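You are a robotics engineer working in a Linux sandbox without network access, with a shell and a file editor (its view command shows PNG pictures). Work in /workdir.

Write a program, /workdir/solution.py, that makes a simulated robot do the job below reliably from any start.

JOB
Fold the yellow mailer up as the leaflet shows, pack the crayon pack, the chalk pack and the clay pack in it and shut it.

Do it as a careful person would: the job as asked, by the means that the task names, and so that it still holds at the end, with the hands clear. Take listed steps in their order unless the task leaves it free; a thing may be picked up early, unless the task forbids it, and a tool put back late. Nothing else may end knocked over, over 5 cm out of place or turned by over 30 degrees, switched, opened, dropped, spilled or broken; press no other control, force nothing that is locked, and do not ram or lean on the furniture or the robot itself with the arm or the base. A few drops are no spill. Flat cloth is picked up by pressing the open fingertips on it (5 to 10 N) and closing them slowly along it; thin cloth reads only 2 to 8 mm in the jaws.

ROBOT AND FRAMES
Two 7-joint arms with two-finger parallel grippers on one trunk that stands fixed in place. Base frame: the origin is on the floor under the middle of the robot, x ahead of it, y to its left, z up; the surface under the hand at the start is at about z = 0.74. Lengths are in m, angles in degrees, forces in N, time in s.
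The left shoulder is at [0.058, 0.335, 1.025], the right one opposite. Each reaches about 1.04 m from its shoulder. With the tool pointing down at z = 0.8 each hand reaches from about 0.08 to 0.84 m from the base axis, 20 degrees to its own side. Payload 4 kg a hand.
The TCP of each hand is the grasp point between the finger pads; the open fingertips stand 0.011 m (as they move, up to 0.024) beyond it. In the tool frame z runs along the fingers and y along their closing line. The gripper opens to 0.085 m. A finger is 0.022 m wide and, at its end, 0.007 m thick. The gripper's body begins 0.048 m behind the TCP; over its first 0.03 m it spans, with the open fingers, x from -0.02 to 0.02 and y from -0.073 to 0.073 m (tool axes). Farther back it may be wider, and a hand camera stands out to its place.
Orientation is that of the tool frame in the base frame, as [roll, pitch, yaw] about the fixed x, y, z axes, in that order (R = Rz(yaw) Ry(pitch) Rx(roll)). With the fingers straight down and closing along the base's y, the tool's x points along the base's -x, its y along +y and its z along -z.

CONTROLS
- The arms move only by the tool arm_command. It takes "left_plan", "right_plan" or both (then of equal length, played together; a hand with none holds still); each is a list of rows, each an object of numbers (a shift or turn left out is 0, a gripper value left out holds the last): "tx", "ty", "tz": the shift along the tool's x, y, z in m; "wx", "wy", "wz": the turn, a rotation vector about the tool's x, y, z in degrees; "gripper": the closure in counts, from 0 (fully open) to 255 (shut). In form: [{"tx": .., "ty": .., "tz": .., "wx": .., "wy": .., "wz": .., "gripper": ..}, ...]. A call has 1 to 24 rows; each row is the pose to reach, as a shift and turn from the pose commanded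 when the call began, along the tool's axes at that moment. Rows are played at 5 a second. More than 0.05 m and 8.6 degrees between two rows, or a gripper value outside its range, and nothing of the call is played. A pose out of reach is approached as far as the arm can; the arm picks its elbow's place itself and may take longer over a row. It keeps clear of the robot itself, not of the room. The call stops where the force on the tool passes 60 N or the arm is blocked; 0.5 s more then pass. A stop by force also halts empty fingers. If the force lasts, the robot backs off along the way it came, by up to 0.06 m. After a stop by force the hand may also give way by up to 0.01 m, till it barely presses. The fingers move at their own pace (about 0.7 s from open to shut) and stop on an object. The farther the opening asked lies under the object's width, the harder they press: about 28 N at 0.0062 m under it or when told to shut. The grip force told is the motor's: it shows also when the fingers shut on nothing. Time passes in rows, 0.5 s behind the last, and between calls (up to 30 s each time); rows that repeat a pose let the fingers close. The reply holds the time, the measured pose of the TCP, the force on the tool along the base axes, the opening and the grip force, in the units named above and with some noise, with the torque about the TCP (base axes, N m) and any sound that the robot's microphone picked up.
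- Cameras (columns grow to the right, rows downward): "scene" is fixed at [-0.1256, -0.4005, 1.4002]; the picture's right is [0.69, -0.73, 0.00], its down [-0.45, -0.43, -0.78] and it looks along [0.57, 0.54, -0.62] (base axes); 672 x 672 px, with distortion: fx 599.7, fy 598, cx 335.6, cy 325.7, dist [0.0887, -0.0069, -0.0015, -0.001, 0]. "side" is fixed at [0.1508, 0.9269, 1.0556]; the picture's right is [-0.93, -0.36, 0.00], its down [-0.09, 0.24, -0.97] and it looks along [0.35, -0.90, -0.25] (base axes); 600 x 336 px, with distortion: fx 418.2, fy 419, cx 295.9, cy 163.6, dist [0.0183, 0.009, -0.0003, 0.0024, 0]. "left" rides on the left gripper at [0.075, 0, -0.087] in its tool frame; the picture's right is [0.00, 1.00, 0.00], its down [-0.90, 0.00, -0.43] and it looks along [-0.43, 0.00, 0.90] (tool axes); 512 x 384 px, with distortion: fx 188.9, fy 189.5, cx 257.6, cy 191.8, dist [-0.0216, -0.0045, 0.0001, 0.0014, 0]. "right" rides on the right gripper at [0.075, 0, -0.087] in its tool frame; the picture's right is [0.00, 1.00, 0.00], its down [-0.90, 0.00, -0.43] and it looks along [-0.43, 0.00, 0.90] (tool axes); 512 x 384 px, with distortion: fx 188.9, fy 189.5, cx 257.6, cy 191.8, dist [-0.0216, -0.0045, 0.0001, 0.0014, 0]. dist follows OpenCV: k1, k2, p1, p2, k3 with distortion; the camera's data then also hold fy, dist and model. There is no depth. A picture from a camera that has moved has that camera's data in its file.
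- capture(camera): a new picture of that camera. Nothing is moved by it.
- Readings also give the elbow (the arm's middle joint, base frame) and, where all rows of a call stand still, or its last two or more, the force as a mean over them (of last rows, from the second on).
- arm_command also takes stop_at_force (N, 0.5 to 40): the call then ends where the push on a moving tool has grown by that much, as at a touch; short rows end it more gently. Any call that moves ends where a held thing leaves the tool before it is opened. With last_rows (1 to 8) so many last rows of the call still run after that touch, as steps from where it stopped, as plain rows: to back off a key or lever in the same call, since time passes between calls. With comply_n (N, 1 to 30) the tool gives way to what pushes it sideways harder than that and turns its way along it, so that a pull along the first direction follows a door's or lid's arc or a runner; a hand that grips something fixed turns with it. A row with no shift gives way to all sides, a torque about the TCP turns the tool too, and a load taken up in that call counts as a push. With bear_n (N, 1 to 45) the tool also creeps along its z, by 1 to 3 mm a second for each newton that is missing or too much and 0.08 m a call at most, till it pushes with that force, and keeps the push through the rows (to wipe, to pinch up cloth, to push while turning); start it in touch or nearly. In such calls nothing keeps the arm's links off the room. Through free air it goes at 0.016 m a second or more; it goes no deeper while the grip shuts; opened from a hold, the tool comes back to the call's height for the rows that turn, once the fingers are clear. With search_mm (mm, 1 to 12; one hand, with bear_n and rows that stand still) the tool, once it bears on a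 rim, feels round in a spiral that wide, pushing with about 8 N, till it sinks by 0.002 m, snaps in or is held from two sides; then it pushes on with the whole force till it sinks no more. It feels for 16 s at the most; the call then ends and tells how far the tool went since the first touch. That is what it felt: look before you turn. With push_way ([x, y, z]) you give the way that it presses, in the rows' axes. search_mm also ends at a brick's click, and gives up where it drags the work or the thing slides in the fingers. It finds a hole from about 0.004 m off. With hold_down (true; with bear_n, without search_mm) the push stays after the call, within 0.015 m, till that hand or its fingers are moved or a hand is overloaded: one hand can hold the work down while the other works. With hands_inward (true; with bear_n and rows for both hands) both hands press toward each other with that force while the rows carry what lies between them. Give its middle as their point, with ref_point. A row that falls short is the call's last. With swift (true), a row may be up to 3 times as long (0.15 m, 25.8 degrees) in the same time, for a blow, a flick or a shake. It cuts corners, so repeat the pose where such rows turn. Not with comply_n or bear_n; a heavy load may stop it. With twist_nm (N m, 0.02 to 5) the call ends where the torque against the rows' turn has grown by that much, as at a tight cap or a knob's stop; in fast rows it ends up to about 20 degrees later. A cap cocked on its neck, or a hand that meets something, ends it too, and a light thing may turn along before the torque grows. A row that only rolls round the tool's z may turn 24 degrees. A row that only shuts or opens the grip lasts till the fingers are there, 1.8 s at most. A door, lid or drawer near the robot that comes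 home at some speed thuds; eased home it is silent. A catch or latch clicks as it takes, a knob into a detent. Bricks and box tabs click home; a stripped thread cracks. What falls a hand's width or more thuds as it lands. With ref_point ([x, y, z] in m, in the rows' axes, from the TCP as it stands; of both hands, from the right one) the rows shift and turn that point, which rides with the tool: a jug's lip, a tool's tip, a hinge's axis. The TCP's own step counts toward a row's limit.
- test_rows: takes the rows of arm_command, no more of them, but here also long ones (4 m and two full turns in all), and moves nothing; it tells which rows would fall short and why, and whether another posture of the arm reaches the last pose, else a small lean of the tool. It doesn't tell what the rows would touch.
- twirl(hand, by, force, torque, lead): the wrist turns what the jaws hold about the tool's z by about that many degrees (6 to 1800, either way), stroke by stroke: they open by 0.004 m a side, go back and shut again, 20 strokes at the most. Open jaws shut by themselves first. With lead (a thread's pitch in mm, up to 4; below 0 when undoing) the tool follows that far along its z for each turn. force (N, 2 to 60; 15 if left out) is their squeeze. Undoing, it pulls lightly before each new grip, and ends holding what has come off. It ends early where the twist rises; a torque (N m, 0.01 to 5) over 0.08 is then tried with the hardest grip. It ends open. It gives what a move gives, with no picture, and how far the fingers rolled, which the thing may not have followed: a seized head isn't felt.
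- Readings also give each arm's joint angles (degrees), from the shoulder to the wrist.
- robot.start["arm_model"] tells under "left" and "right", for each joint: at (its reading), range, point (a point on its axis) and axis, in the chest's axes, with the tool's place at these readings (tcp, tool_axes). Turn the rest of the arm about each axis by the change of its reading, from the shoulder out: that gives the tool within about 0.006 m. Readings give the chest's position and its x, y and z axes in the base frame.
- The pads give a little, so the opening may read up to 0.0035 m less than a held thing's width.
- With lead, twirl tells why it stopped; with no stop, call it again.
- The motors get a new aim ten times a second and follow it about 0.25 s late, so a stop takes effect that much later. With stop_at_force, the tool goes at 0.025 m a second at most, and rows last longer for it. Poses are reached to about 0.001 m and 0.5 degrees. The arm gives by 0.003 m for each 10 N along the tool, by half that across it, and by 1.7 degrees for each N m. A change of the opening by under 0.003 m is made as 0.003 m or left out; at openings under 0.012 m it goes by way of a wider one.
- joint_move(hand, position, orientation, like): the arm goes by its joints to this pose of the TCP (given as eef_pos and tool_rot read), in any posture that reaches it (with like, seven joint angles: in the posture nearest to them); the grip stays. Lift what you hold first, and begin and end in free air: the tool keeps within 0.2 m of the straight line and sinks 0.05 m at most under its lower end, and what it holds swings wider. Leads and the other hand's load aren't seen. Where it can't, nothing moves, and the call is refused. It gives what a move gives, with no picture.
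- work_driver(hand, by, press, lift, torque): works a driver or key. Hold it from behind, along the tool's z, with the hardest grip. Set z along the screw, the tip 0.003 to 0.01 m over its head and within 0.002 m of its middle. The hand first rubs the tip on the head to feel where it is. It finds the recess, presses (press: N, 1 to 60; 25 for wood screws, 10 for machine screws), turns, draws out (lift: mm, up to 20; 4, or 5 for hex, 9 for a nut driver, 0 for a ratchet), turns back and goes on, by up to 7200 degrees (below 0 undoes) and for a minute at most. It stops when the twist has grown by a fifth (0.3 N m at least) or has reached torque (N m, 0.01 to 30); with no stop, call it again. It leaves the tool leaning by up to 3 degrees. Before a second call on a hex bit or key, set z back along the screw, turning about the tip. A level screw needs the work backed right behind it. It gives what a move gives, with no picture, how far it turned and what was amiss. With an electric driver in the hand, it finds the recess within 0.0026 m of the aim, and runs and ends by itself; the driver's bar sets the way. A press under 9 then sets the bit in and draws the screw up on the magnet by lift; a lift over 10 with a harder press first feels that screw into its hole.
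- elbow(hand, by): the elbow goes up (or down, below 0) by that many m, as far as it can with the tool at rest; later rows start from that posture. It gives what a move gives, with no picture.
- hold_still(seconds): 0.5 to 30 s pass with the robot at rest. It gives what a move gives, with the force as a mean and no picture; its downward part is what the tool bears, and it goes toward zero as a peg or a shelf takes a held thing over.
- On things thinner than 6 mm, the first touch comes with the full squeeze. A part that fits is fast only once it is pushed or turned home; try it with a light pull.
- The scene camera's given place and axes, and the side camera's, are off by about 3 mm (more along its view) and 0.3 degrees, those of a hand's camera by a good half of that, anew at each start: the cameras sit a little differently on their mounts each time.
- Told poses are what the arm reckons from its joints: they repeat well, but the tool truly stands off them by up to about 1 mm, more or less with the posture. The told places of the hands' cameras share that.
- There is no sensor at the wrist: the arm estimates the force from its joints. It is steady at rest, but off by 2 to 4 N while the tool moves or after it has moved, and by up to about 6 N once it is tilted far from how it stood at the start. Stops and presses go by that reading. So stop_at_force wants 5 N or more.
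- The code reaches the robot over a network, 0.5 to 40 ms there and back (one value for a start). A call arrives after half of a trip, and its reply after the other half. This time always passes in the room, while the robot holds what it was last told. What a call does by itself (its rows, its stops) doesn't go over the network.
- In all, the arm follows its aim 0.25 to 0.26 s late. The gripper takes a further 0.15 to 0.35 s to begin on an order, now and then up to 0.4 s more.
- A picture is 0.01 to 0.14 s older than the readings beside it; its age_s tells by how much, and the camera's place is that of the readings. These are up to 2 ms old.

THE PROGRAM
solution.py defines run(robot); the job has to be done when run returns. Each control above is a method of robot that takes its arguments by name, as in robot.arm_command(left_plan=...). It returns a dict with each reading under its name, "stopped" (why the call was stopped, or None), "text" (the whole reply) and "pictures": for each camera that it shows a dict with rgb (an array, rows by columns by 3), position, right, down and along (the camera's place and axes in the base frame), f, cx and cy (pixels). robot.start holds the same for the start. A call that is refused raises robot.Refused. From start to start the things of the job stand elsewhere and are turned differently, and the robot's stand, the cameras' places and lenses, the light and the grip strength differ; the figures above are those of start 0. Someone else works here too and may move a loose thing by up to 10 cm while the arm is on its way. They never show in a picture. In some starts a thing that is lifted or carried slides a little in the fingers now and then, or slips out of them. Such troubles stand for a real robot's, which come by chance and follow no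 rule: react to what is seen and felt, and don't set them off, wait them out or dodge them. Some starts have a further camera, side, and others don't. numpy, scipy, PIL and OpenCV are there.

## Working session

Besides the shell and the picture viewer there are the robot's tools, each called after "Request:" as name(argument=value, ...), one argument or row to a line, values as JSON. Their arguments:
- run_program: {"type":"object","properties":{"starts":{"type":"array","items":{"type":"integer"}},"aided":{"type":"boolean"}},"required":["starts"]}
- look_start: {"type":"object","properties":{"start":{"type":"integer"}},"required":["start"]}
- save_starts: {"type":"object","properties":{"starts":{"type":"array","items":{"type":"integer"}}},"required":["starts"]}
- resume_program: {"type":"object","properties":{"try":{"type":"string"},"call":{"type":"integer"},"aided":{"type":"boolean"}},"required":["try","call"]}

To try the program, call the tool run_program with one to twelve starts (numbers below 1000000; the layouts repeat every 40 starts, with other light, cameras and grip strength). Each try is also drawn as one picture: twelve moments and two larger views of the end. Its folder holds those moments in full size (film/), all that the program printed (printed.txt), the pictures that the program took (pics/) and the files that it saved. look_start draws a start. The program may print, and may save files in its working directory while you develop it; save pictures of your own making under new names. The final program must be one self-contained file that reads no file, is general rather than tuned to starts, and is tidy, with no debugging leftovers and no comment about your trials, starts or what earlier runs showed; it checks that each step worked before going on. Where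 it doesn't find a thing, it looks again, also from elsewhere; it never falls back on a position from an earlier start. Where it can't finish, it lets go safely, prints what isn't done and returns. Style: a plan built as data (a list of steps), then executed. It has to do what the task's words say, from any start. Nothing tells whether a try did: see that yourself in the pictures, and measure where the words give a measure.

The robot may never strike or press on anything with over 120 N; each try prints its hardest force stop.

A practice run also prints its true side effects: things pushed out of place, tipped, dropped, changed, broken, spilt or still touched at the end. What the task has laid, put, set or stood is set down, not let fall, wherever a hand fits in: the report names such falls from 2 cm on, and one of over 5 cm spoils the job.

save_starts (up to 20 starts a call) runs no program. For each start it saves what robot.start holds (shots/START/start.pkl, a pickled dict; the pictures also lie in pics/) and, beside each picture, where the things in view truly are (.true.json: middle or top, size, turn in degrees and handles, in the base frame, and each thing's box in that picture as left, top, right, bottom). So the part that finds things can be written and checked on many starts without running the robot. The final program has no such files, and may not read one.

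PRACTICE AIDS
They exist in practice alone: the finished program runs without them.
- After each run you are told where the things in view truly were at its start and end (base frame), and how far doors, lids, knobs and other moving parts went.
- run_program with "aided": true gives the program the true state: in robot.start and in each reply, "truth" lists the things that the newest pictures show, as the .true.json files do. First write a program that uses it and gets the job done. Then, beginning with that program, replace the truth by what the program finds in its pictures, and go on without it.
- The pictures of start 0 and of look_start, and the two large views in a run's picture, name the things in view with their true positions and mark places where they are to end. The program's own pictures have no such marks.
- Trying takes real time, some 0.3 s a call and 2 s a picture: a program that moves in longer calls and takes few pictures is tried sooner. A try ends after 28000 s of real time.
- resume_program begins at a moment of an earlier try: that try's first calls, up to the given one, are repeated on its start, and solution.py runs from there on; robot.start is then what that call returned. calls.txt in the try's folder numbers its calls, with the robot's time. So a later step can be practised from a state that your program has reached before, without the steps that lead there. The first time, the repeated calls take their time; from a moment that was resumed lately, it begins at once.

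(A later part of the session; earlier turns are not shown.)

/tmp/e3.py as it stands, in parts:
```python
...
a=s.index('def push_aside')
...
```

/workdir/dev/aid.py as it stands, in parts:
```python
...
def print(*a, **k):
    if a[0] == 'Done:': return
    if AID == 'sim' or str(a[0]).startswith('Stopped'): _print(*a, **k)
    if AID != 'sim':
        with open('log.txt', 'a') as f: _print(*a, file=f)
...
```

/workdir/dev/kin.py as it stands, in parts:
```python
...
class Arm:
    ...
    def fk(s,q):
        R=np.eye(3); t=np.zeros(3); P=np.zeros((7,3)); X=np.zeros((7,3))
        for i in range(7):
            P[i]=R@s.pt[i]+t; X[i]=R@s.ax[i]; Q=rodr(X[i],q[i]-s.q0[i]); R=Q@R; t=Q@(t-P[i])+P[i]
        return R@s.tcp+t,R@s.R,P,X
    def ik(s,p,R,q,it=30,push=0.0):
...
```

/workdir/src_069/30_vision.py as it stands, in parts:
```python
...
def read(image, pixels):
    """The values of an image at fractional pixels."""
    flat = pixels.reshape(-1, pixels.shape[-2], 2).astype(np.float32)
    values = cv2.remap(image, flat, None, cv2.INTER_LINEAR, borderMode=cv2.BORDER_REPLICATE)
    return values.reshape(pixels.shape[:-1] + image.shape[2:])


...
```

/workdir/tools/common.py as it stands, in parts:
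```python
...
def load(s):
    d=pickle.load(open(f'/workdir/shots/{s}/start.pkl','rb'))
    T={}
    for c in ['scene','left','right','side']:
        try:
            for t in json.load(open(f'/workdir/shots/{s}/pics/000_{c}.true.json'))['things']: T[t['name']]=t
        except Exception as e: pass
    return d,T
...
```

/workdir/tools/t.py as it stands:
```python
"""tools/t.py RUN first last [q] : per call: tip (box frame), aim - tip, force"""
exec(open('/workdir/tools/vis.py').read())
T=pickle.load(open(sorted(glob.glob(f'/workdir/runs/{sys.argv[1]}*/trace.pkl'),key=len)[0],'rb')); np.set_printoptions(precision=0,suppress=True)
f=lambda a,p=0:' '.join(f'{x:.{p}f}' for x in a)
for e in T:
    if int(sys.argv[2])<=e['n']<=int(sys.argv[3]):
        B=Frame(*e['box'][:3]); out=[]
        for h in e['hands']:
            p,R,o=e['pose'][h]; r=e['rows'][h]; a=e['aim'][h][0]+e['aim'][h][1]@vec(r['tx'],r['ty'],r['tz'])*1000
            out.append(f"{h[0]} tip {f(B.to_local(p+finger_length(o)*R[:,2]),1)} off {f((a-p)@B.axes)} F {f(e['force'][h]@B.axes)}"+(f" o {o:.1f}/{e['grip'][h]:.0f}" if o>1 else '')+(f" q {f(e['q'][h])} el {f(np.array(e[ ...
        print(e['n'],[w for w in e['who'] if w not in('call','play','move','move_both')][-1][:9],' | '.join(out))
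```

Request:
run_program(
  starts=[152,154],
  aided=true,
)

```text
start 152: the program ran to its end; ended at 544 s after 353 calls; force stops 0; side effects: none; picture: runs/070_start152/film.png
truly, at the start (base frame, m): yellow mailer middle [0.321, 0.157, 0.741], turned -91.0 degrees; crayon pack middle [0.309, -0.165, 0.753], turned -81.0 degrees; yellow mailer inside top [0.325, 0.157, 0.743], turned -91.0 degrees; chalk pack middle [0.389, -0.158, 0.753], turned -90.0 degrees; clay pack middle [0.469, -0.151, 0.753], turned -82.0 degrees; yellow mailer left lid wing middle [0.478, 0.258, 0.741], turned to 0.0 degrees (shut 90.0, open 0.0); yellow mailer lid middle [0.476, 0.155, 0.741], turned to -0.0 degrees (shut 90.0, open 0.0); yellow mailer tuck flap middle [0.549, 0.153, 0.741], turned to -0.0 degrees (shut 90.0, open 0.0); mailer leaflet middle [0.728, 0.193, 0.873], turned -102.0 degrees; yellow mailer left back ear middle [0.399, 0.267, 0.741], turned to 0.0 degrees (shut 90.0, open 0.0); yellow mailer back wall middle [0.399, 0.156, 0.741], turned to -0.0 degrees (shut 90.0, open 0.0); art goods tray middle [0.389, -0.158, 0.747], turned -85.0 degrees; yellow mailer right lid wing middle [0.474, 0.051, 0.741], turned to 0.0 degrees (shut 90.0, open 0.0); yellow mailer left outer wall middle [0.323, 0.28, 0.741], turned to -0.0 degrees (shut 90.0, open 0.0); yellow mailer left wall top middle [0.323, 0.313, 0.741], turned to -0.0 degrees (shut 90.0, open 0.0); yellow mailer right back ear middle [0.396, 0.045, 0.741], turned to 0.0 degrees (shut 90.0, open 0.0)
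truly, at the end (base frame, m): yellow mailer middle [0.45, 0.217, 0.741], turned -96.0 degrees; crayon pack middle [0.309, -0.165, 0.753], turned -81.0 degrees; yellow mailer inside top [0.454, 0.217, 0.743], turned -96.0 degrees; chalk pack middle [0.389, -0.158, 0.753], turned -90.0 degrees; clay pack middle [0.469, -0.151, 0.753], turned -82.0 degrees; yellow mailer tuck flap middle [0.487, 0.213, 0.918], turned to 28.8 degrees (shut 90.0, open 0.0); yellow mailer right lid wing middle [0.487, 0.109, 0.848], turned to 1.4 degrees (shut 90.0, open 0.0); yellow mailer left lid wing middle [0.51, 0.314, 0.848], turned to 0.1 degrees (shut 90.0, open 0.0); yellow mailer right wall top middle [0.44, 0.127, 0.8], turned to 94.2 degrees (shut 90.0, open 0.0); yellow mailer left wall top middle [0.46, 0.307, 0.8], turned to 94.3 degrees (shut 90.0, open 0.0); yellow mailer lid middle [0.499, 0.212, 0.848], turned to -1.2 degrees (shut 90.0, open 0.0); yellow mailer right outer wall middle [0.439, 0.124, 0.771], turned to 89.6 degrees (shut 90.0, open 0.0); yellow mailer left outer wall middle [0.46, 0.31, 0.771], turned to 89.6 degrees (shut 90.0, open 0.0); yellow mailer right inner wall middle [0.44, 0.131, 0.771], turned to 85.1 degrees (shut 90.0, open 0.0); yellow mailer right front ear middle [0.413, 0.131, 0.769], turned to 89.4 degrees (shut 90.0, open 0.0); yellow mailer left front ear middle [0.433, 0.309, 0.769], turned to 90.0 degrees (shut 90.0, open 0.0)
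truly, parts that move: yellow mailer left lid wing turns from 90 (shut) to 0 (open) degrees: 0 at the start, 0 to 0.1 on the way, 0.1 at the end; yellow mailer lid turns from 90 (shut) to 0 (open) degrees: -0 at the start, -1.4 to 13.9 on the way, -1.2 at the end; yellow mailer tuck flap turns from 90 (shut) to 0 (open) degrees: -0 at the start, -0 to 65 on the way, 28.8 at the end; yellow mailer left back ear turns from 90 (shut) to 0 (open) degrees: 0 at the start, -15 to 172 on the way, 90 at the end; yellow mailer back wall turns from 90 (shut) to 0 (open) degrees: -0 at the start, -0 to 144.5 on the way, 90.4 at the end; yellow mailer right lid wing turns from 90 (shut) to 0 (open) degrees: 0 at the start, 0 to 2.2 on the way, 1.4 at the end; yellow mailer left outer wall turns from 90 (shut) to 0 (open) degrees: -0 at the start, -0.1 to 90.5 on the way, 89.6 at the end; yellow mailer left wall top turns from 90 (shut) to 0 (open) degrees: -0 at the start, -0 to 107.6 on the way, 94.3 at the end

start 154: the program ran to its end; ended at 473 s after 303 calls; force stops 0; side effects: none; picture: runs/070_start154/film.png
truly, at the start (base frame, m): yellow mailer middle [0.352, 0.158, 0.741], turned -92.0 degrees; crayon pack middle [0.34, -0.212, 0.753], turned -85.0 degrees; yellow mailer inside top [0.356, 0.158, 0.743], turned -92.0 degrees; chalk pack middle [0.42, -0.211, 0.753], turned -94.0 degrees; clay pack middle [0.5, -0.21, 0.753], turned -86.0 degrees; art goods tray middle [0.42, -0.211, 0.747], turned -89.0 degrees; green plug middle [0.527, -0.377, 0.746], turned -90.0 degrees; yellow mailer lid middle [0.507, 0.152, 0.741], turned to -0.0 degrees (shut 90.0, open 0.0); yellow mailer left lid wing middle [0.511, 0.255, 0.741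], turned to 0.0 degrees (shut 90.0, open 0.0); yellow mailer tuck flap middle [0.58, 0.149, 0.741], turned to -0.0 degrees (shut 90.0, open 0.0); yellow mailer back wall middle [0.43, 0.155, 0.741], turned to -0.0 degrees (shut 90.0, open 0.0); green plug middle [0.527, -0.403, 0.746], turned -90.0 degrees; yellow mailer left back ear middle [0.433, 0.266, 0.741], turned to 0.0 degrees (shut 90.0, open 0.0); yellow mailer right lid wing middle [0.503, 0.049, 0.741], turned to 0.0 degrees (shut 90.0, open 0.0); mailer leaflet middle [0.758, 0.158, 0.873], turned -86.0 degrees; blue plug middle [0.527, -0.437, 0.746], turned -90.0 degrees
truly, at the end (base frame, m): yellow mailer middle [0.453, 0.22, 0.742], turned -101.0 degrees; crayon pack middle [0.34, -0.212, 0.753], turned -85.0 degrees; yellow mailer inside top [0.457, 0.219, 0.743], turned -101.0 degrees; chalk pack middle [0.42, -0.211, 0.753], turned -94.0 degrees; clay pack middle [0.5, -0.21, 0.753], turned -86.0 degrees; yellow mailer tuck flap middle [0.489, 0.213, 0.918], turned to 29.7 degrees (shut 90.0, open 0.0); yellow mailer right lid wing middle [0.481, 0.109, 0.848], turned to 1.4 degrees (shut 90.0, open 0.0); yellow mailer left lid wing middle [0.521, 0.312, 0.848], turned to 0.1 degrees (shut 90.0, open 0.0); yellow mailer right wall top middle [0.436, 0.131, 0.8], turned to 94.1 degrees (shut 90.0, open 0.0); yellow mailer left wall top middle [0.471, 0.308, 0.8], turned to 94.8 degrees (shut 90.0, open 0.0); yellow mailer lid middle [0.501, 0.21, 0.848], turned to -0.7 degrees (shut 90.0, open 0.0); yellow mailer right outer wall middle [0.435, 0.128, 0.771], turned to 89.5 degrees (shut 90.0, open 0.0); yellow mailer right inner wall middle [0.437, 0.135, 0.771], turned to 85.2 degrees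 (shut 90.0, open 0.0); yellow mailer left front ear middle [0.444, 0.313, 0.769], turned to 89.4 degrees (shut 90.0, open 0.0); yellow mailer right front ear middle [0.409, 0.136, 0.769], turned to 89.4 degrees (shut 90.0, open 0.0); yellow mailer left outer wall middle [0.471, 0.311, 0.771], turned to 89.6 degrees (shut 90.0, open 0.0)
truly, parts that move: yellow mailer lid turns from 90 (shut) to 0 (open) degrees: -0 at the start, -1.2 to 13.7 on the way, -0.7 at the end; yellow mailer left lid wing turns from 90 (shut) to 0 (open) degrees: 0 at the start, 0 to 0.1 on the way, 0.1 at the end; yellow mailer tuck flap turns from 90 (shut) to 0 (open) degrees: -0 at the start, -0 to 61.4 on the way, 29.7 at the end; yellow mailer back wall turns from 90 (shut) to 0 (open) degrees: -0 at the start, -0 to 144.8 on the way, 90.3 at the end; yellow mailer left back ear turns from 90 (shut) to 0 (open) degrees: 0 at the start, -16 to 172 on the way, 89.5 at the end; yellow mailer right lid wing turns from 90 (shut) to 0 (open) degrees: 0 at the start, 0 to 2.7 on the way, 1.4 at the end; yellow mailer left wall top turns from 90 (shut) to 0 (open) degrees: -0 at the start, -0 to 110 on the way, 94.8 at the end; yellow mailer left outer wall turns from 90 (shut) to 0 (open) degrees: -0 at the start, -0.1 to 90.5 on the way, 89.6 at the end
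```

```bash
cd /workdir; cp solution_069.py solution.py; tail -17 runs/070_start152/log.txt | cut -c1-210; python3 tools/t.py 070_start152 236 300 | grep pinch; tail -5 runs/070_start154/log.txt | cut -c1-200; python3 tools/t.py 070_start154 294 303 q | cut -c1-260
```

```text
[226 330s F38] push the walls upright: [446.3 217.3 -95. ] fw=74 bw=75 rfe=93 lfe=94 | q0.97 [-0.1 -0.2 -0. ] lfe-5
[240 359s F39] roll the right side over: [446.  217.3 -95. ] fw=72 bw=72 rbe=73 row=47 rwt=58 riw=8 lfe=94 | q0.95 [ 0.  -0.1  0.2] rbe+21 rwt-7 riw+9 lfe-5
   [251] stopped in row 4 (right hand): the force on the tool changed by as much as was asked; the commanded pose now lies on the row's line, as far along as t
Trouble with 'lock the right side': something is in the way of the right hand
    at trouble [448. 219. -95.  nan  nan  nan  nan  89.  89.   2.  88.  77.  16.  90.  90.   0.   0.   1.  nan]
[262 390s F29] lock the right side: [447.6 219.  -95. ] bw=75 rbe=89 row=50 rwt=58 riw=8 | q0.95 [ 0.1 -0.4  0.2] rbe+4 rwt-46 riw+47
   [275] heard: click | stopped in row 3 (right hand): the held thing left the tool; the commanded pose is now the measured one
[288 432s F23] lock the right side: [450.4 218.9 -96. ] fw=82 bw=87 tuck=29 rbe=89 row=90 rwt=94 riw=85 lfe=90 | q0.89 [-2.3 -0.3 -0.5] rbe+4 rwt+13
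[303 462s F38] roll the left side over: [449.9 218.5 -96. ] fw=91 tuck=29 rbe=90 rwt=94 llw=0 low=39 lwt=55 liw=26 | q0.90 [-2.8 -0.6 -0.4] fw-9
   [316] stopped in row 3 (left hand): the held thing left the tool; the commanded pose is now the measured one
   [319] heard: click
[328 501s F40] lock the left side: [450.2 217.2 -96. ] fw=91 tuck=29 lfe=90 llw=0 low=90 lwt=94 liw=85 | q0.85 [-3.5 -0.1 -0.3] fw-9 liw+5
[335 511s F33] press the sides' tops flat: [449.7 217.  -96. ] fw=90 bw=90 lid=-1 tuck=29 lfe=90 llw=0 liw=85 | q0.86 [-1.1  0.3 -0.2] 
Trouble with 'turn the wrists back': joint_move was refused: it found no way there; nothing moved
    at trouble [450. 217. -96.  nan  90.  -1.  29.  nan  nan   1.  nan  94.  nan  90.  90.   0.  90.  94.  85.]
[347 522s F2] turn the wrists back: [449.8 217.  -96. ] tuck=29 | q0.87 [-1.5  0.2 -0.2] 
[352 544s F2] turn the wrists back: [449.8 217.  -96. ] tuck=29 | q0.84 [-1.7  1.  -0.2] 
241 pinch_ear l tip -89.7 0.8 65.4 off -0 -0 -0 F -3 1 1 o 22.1/0
242 pinch_ear l tip -89.9 0.3 21.4 off -0 0 -0 F 0 2 2 o 22.1/0
243 pinch_ear l tip -89.9 0.2 21.3 off 0 0 -0 F 0 2 2 o 3.1/34
244 pinch_ear l tip -87.9 0.6 20.9 off -2 0 -9 F 2 -4 22 o 3.1/34
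245 pinch_ear l tip -85.3 1.4 18.8 off -5 -1 -12 F 5 -3 28 o 3.1/34
246 pinch_ear l tip -85.0 1.8 14.7 off -5 -1 -13 F 5 -3 28 o 3.6/34
247 pinch_ear l tip -91.2 1.9 4.5 off 1 -1 -8 F -3 -1 18 o 3.1/35
263 pinch_ear l tip -88.9 0.2 65.0 off -1 0 -0 F -0 0 2 o 22.1/0
264 pinch_ear l tip -89.1 -0.4 20.0 off -1 1 1 F -1 1 1 o 22.1/0
265 pinch_ear l tip -89.5 -0.1 20.0 off -0 1 1 F -2 1 -1 o 3.1/34
266 pinch_ear l tip -89.0 -0.1 19.9 off -1 1 -8 F -1 -5 21 o 3.1/34
267 pinch_ear l tip -87.9 0.5 16.7 off -2 0 -10 F 0 -3 23 o 3.1/34
268 pinch_ear l tip -89.7 1.0 7.8 off -0 -0 -6 F -1 -1 15 o 3.1/34
[270 422s F35] roll the left side over: [445.8 222.1 -99. ] fw=91 tuck=27 rbe=90 rwt=94 riw=85 low=41 lwt=56 liw=24 | q0.94 [-1.  -1.  -0.2] fw-5
   [282] stopped in row 3 (left hand): the held thing left the tool; the commanded pose is now the measured one
   [284] heard: click | stopped in row 3 (left hand): the held thing left the tool; the commanded pose is now the measured one
[296 463s F38] lock the left side: [445.1 221.8 -99. ] fw=91 tuck=27 rlw=1 lbe=89 low=90 lwt=95 liw=84 | q0.90 [-0.8 -1.4 -0.5] low-4 liw+5
[303 473s F32] press the sides' tops flat: [ 453.3  219.7 -101. ] bw=90 rlw=1 lbe=90 llw=0 low=90 liw=84 | q0.87 [-0.4  0.4 -0.4] 
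294 hover l tip -147.5 -35.5 289.3 off -0 -0 1 F -1 -2 -2 q -57 47 -104 93 46 98 141 el 215 594 1314 | r tip 151.0 -12.7 289.7 off 0 -1 0 F 3 -1 1 q 55 31 11 63 -6 86 130 el 191 -154 1384
297 lead_hand l tip -88.6 -11.7 72.4 off -1 -0 -0 F -4 -3 0 q -45 61 -85 120 72 69 119 el 308 597 1236 | r tip 88.5 -10.9 71.0 off 1 -1 1 F 3 -1 -1 q 62 47 12 76 -4 55 119 el 211 -62 1311
298 lead_hand l tip -88.1 -11.5 61.7 off -2 -1 -14 F -4 -5 32 q -44 62 -83 120 73 68 118 el 314 595 1231 | r tip 87.0 -11.2 62.6 off 2 -1 -15 F 9 -4 25 q 61 48 11 77 -4 53 119 el 215 -60 1308
299 lead_hand l tip -89.4 -12.0 69.9 off -0 -0 0 F -3 -3 -1 q -45 61 -85 120 72 69 119 el 309 598 1233 | r tip 88.9 -11.6 68.9 off 1 -0 1 F 2 -2 1 q 62 47 13 77 -5 54 120 el 210 -60 1311
300 lead_hand l tip -88.7 -11.5 129.3 off -1 -1 1 F -2 -1 -1 q -48 56 -91 115 63 74 124 el 282 594 1266 | r tip 88.8 -11.2 129.0 off 1 -1 1 F 3 -2 0 q 62 43 12 73 -3 62 119 el 201 -80 1332
301 hover l tip -147.6 -36.9 289.5 off 0 0 1 F -2 -1 -1 q -57 47 -104 93 46 98 141 el 212 593 1317 | r tip 151.3 -12.4 289.5 off 0 -1 1 F 1 -2 -1 q 54 31 10 63 -5 86 130 el 192 -157 1385
```

```bash
cd /workdir; for s in 84 107 110; do for r in 066 068; do echo -n "$r $s: "; python3 tools/t.py ${r}_start$s 200 300 | grep pinch | sed -n '3,7p' | awk '{printf "z%s F%s %s; ", $7,$15,$17}'; echo; done; done; for s in 101 102 103 104 105 98 99; do echo -n "068 $s: "; python3 tools/t.py 068_start$s 200 300 | grep pinch | sed -n '3,8p' | awk '{printf "u%s z%s F%s %s; ",$5, $7,$15,$17}'; echo; done
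```

```text
066 84: z21.1 F0 2.9/37; z21.2 F21 3.2/37; z18.6 F28 3.2/37; z9.9 F18 3.2/37; z8.9 F18 2.9/37; 
068 84: z20.3 F4 3.2/37; z20.1 F24 3.2/36; z19.3 F32 3.2/36; z10.1 F22 3.2/37; z6.6 F21 3.2/37; 
066 107: z20.3 F-0 3.2/20; z15.9 F10 3.2/21; z11.0 F7 3.2/20; z6.3 F6 3.2/20; 
068 107: z21.0 F-1 3.2/20; z16.7 F10 3.2/20; z11.0 F9 3.2/21; z8.2 F8 3.2/21; 
066 110: z20.8 F-0 2.7/20; z18.4 F12 3.0/19; z11.4 F11 3.0/20; z5.6 F7 3.0/20; 
068 110: z20.6 F1 2.7/20; z17.4 F12 3.0/20; z11.1 F9 3.0/20; z7.0 F9 3.0/19; 
068 101: u-91.6 z21.1 F1 2.7/38; u-91.0 z20.9 F20 2.7/37; u-91.0 z15.1 F19 2.7/37; u-90.4 z7.6 F13 2.7/37; 
068 102: u-90.2 z21.2 F-1 2.7/27; u-89.8 z20.7 F19 3.2/28; u-90.5 z14.6 F15 3.2/27; u-90.4 z8.5 F12 3.2/28; 
068 103: u-90.5 z21.4 F-1 2.9/16; u-90.2 z16.7 F10 3.2/17; u-90.3 z11.0 F8 2.9/17; u-90.2 z7.2 F7 3.2/17; 
068 104: u-90.7 z21.5 F-1 2.8/29; u-88.5 z20.3 F18 3.2/29; u-89.7 z13.9 F14 3.2/29; u-90.4 z7.2 F10 3.2/29; 
068 105: u-88.4 z21.4 F3 2.9/36; u-87.3 z21.0 F22 3.2/36; u-87.3 z16.3 F23 3.2/36; u-89.0 z7.9 F16 3.2/36; 
068 98: u-90.9 z21.6 F1 3.2/24; u-90.6 z18.4 F15 3.2/25; u-91.2 z12.4 F12 3.2/25; u-91.7 z7.8 F10 3.2/25; 
068 99: u-89.1 z21.3 F-1 3.1/18; u-89.3 z16.8 F9 3.1/17; u-88.9 z10.4 F8 3.1/18; u-89.3 z7.6 F7 3.1/17; 
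```

```bash
cd /workdir; cat dev/kin.py | head -30; python3 - <<'EOF'
import glob,pickle,numpy as np
for d in sorted(glob.glob('/workdir/runs/0[67][680]*')):
    try: T=pickle.load(open(d+'/trace.pkl','rb'))
    except: continue
    for e in T:
        if 'unflip_wrists' in e['who'] and e['hands']: print(d[-12:],e['n'],[(h[0],np.round(e['q'][h]).astype(int).tolist()) for h in ('left','right') if e['q'][h][5]<0], end=' grip '); print(e['grip'])
EOF
```

```text
def rodr(a,t):
    x,y,z=a; c,s=np.cos(t),np.sin(t); C=1-c
    return np.array([[c+x*x*C,x*y*C-z*s,x*z*C+y*s],[y*x*C+z*s,c+y*y*C,y*z*C-x*s],[z*x*C-y*s,z*y*C+x*s,c+z*z*C]])
def logR(R):
    w=np.array([R[2,1]-R[1,2],R[0,2]-R[2,0],R[1,0]-R[0,1]])/2; s=np.linalg.norm(w); c=(np.trace(R)-1)/2
    if s<1e-6: return w if c>0 else Rot.from_matrix(R).as_rotvec()
    return w/s*np.arctan2(s,c)
class Arm:
    def __init__(s,start,h):
        m=start['arm_model'][h]; C=A(start['chest axes'],float).T; c=A(start['chest position'],float)
        s.q0=np.radians(m['at']); s.lo,s.hi=np.radians(m['range']).T
        s.pt=A(m['point'])@C.T+c; s.ax=A([unit(a) for a in m['axis']])@C.T
        s.tcp=C@A(m['tcp'])+c; s.R=C@A(m['tool_axes']).T
    def fk(s,q):
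        R=np.eye(3); t=np.zeros(3); P=np.zeros((7,3)); X=np.zeros((7,3))
        for i in range(7):
            P[i]=R@s.pt[i]+t; X[i]=R@s.ax[i]; Q=rodr(X[i],q[i]-s.q0[i]); R=Q@R; t=Q@(t-P[i])+P[i]
        return R@s.tcp+t,R@s.R,P,X
    def ik(s,p,R,q,it=30,push=0.0):
        q=q.copy()
        for k in range(it):
            pp,RR,P,X=s.fk(q); e=np.r_[p-pp,0.3*logR(R@RR.T)]
            if np.abs(e).max()<1e-4 and k>1: break
            J=np.vstack([np.cross(X,pp-P).T,0.3*X.T])
            m=np.minimum(q-s.lo,s.hi-q); w=np.clip(m/0.3,0.05,1)
            Jp=(J*w).T@np.linalg.inv((J*w)@J.T+1e-5*np.eye(6)); d=Jp@e
            if push and k<2:
                g=np.clip(0.6-(q-s.lo),0,None)-np.clip(0.6-(s.hi-q),0,None); d+=push*(g-Jp@(J@g))
            q=np.clip(q+d*min(1,0.3/max(np.abs(d).max(),1e-9)),s.lo,s.hi)
        return q,np.linalg.norm(e)
066_start100 321 [('r', [58, 26, 69, 74, 156, -96, 6])] grip {'left': 33.4, 'right': 33.8}
066_start113 302 [('r', [57, 25, 67, 74, 156, -95, 5])] grip {'left': 24.3, 'right': 27.2}
066_start119 354 [('r', [60, 27, 72, 74, 154, -97, 7])] grip {'left': 26.8, 'right': 26.4}
/066_start80 324 [('r', [58, 26, 68, 73, 156, -96, 6])] grip {'left': 29.5, 'right': 29.8}
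/066_start82 317 [('r', [57, 25, 66, 74, 157, -95, 5])] grip {'left': 16.2, 'right': 15.9}
/066_start88 318 [('r', [57, 25, 67, 74, 156, -96, 5])] grip {'left': 30.3, 'right': 31.0}
/066_start96 305 [('r', [58, 26, 69, 74, 156, -96, 6])] grip {'left': 33.5, 'right': 32.5}
/066_start97 320 [('r', [58, 26, 68, 74, 156, -95, 5])] grip {'left': 21.4, 'right': 21.6}
068_start102 322 [('r', [58, 26, 69, 74, 156, -96, 6])] grip {'left': 22.3, 'right': 25.6}
068_start105 319 [('r', [58, 26, 68, 74, 156, -96, 5])] grip {'left': 32.5, 'right': 33.4}
068_start107 311 [('r', [57, 25, 67, 74, 156, -96, 5])] grip {'left': 19.9, 'right': 20.3}
068_start110 307 [('r', [58, 25, 66, 74, 157, -95, 4])] grip {'left': 19.6, 'right': 19.5}
/068_start84 341 [('r', [57, 24, 64, 74, 158, -94, 3])] grip {'left': 34.0, 'right': 31.2}
/068_start98 323 [('r', [58, 26, 68, 74, 156, -96, 5])] grip {'left': 23.3, 'right': 23.1}
/068_start99 303 [('r', [58, 26, 68, 73, 156, -96, 5])] grip {'left': 17.7, 'right': 17.7}
/068_start99 313 [('r', [58, 25, 68, 74, 156, -96, 5])] grip {'left': 17.2, 'right': 17.6}
070_start152 336 [('r', [60, 28, 73, 74, 153, -97, 8])] grip {'left': 31.2, 'right': 31.1}
070_start152 348 [('r', [60, 28, 74, 74, 153, -97, 8])] grip {'left': 31.2, 'right': 31.1}
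```

```bash
cd /workdir; cat > v/unflip.py <<'EOF'
import glob,pickle
exec(''.join(open(f).read() for f in sorted(glob.glob('/workdir/src/[1-5]*.py'))))
A=np.array; Rot=Rotation; exec(open('/workdir/dev/kin.py').read())
S=pickle.load(open('/workdir/shots/34/start.pkl','rb')); arm=Arm(S,'right')
qa0=np.radians([58,26,68,74,156,-96,5]); qb0=np.radians([-16,28,-50,80,21,82,146])
pa0,Ra,_,_=arm.fk(qa0); Rb=Rot.from_euler('xyz',[180,0,180],degrees=True).as_matrix()
print(pa0.round(3), np.degrees(arm.lo).round(), np.degrees(arm.hi).round())
def track(p0,R,q,p1):
    for s in np.linspace(0,1,8)[1:]: q,e=arm.ik(p0+s*(p1-p0),R,q,push=0.1)
    return q,e
def dev(qa,qb):
    P=A([arm.fk(qa+s*(qb-qa))[0] for s in np.linspace(0,1,25)]); a,b=P[0],P[-1]; d=b-a
    t=np.clip((P-a)@d/max(d@d,1e-9),0,1); off=P-a-t[:,None]*d; k=np.linalg.norm(off,axis=1).argmax()
    return np.linalg.norm(off[k]), min(a[2],b[2])-P[:,2].min(), P[k]
qb1,_=arm.ik(pa0,Rb,qb0,push=0.1); print('now',dev(qa0,qb1))
res=[]
for pa in product((.40,.48,.58),(-.3,-.2,-.1),(1.12,1.2)):
    qa,e=track(pa0,Ra,qa0,A(pa))
    if e>1e-3: continue
    for pb in product((.35,.48,.6),(-.35,-.2,-.05),(1.12,1.25,1.35)):
        qb,e=track(pa0,Rb,qb1,A(pb))
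        if e<1e-3: d,s,p=dev(qa,qb); res.append((round(d,3),round(s,3),pa,pb))
for r in sorted(res)[:8]: print(r)
print([r for r in sorted(res) if r[2]==(.48,-.2,1.12)][:5])
EOF
OMP_NUM_THREADS=1 python3 v/unflip.py
```

```text
[ 0.476 -0.198  1.117] [-175. -126. -175.    2. -175. -117. -175.] [175. 126. 175. 145. 175. 117. 175.]
now (np.float64(0.4132887191502662), np.float64(0.0059761135669991194), array([ 0.82361744, -0.10410076,  1.31989169]))
(np.float64(0.372), np.float64(0.006), (0.4, -0.2, 1.12), (0.48, -0.05, 1.12))
(np.float64(0.376), np.float64(0.015), (0.48, -0.3, 1.12), (0.35, -0.35, 1.12))
(np.float64(0.378), np.float64(0.006), (0.4, -0.3, 1.12), (0.48, -0.2, 1.12))
(np.float64(0.379), np.float64(0.002), (0.58, -0.3, 1.12), (0.35, -0.2, 1.12))
(np.float64(0.38), np.float64(0.003), (0.4, -0.3, 1.12), (0.6, -0.2, 1.12))
(np.float64(0.38), np.float64(0.005), (0.4, -0.3, 1.12), (0.48, -0.05, 1.12))
(np.float64(0.381), np.float64(0.005), (0.48, -0.3, 1.12), (0.35, -0.2, 1.12))
(np.float64(0.381), np.float64(0.005), (0.48, -0.2, 1.12), (0.35, -0.2, 1.12))
[(np.float64(0.381), np.float64(0.005), (0.48, -0.2, 1.12), (0.35, -0.2, 1.12)), (np.float64(0.397), np.float64(0.004), (0.48, -0.2, 1.12), (0.6, -0.2, 1.12)), (np.float64(0.405), np.float64(0.006), (0.48, -0.2, 1.12), (0.48, -0.05, 1.12)), (np.float64(0.412), np.float64(0.007), (0.48, -0.2, 1.12), (0.35, -0.05, 1.12)), (np.float64(0.413), np.float64(0.015), (0.48, -0.2, 1.12), (0.35, -0.35, 1.12))]
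```

```bash
cd /workdir; ls; cmp solution.py solution_069.py && echo same; wc -l solution.py
```

```text
__pycache__
dev
pics
runs
shots
solution.py
solution_069.py
src
src_065
src_066
src_068
src_069
start0
tools
v
same
1522 solution.py
```

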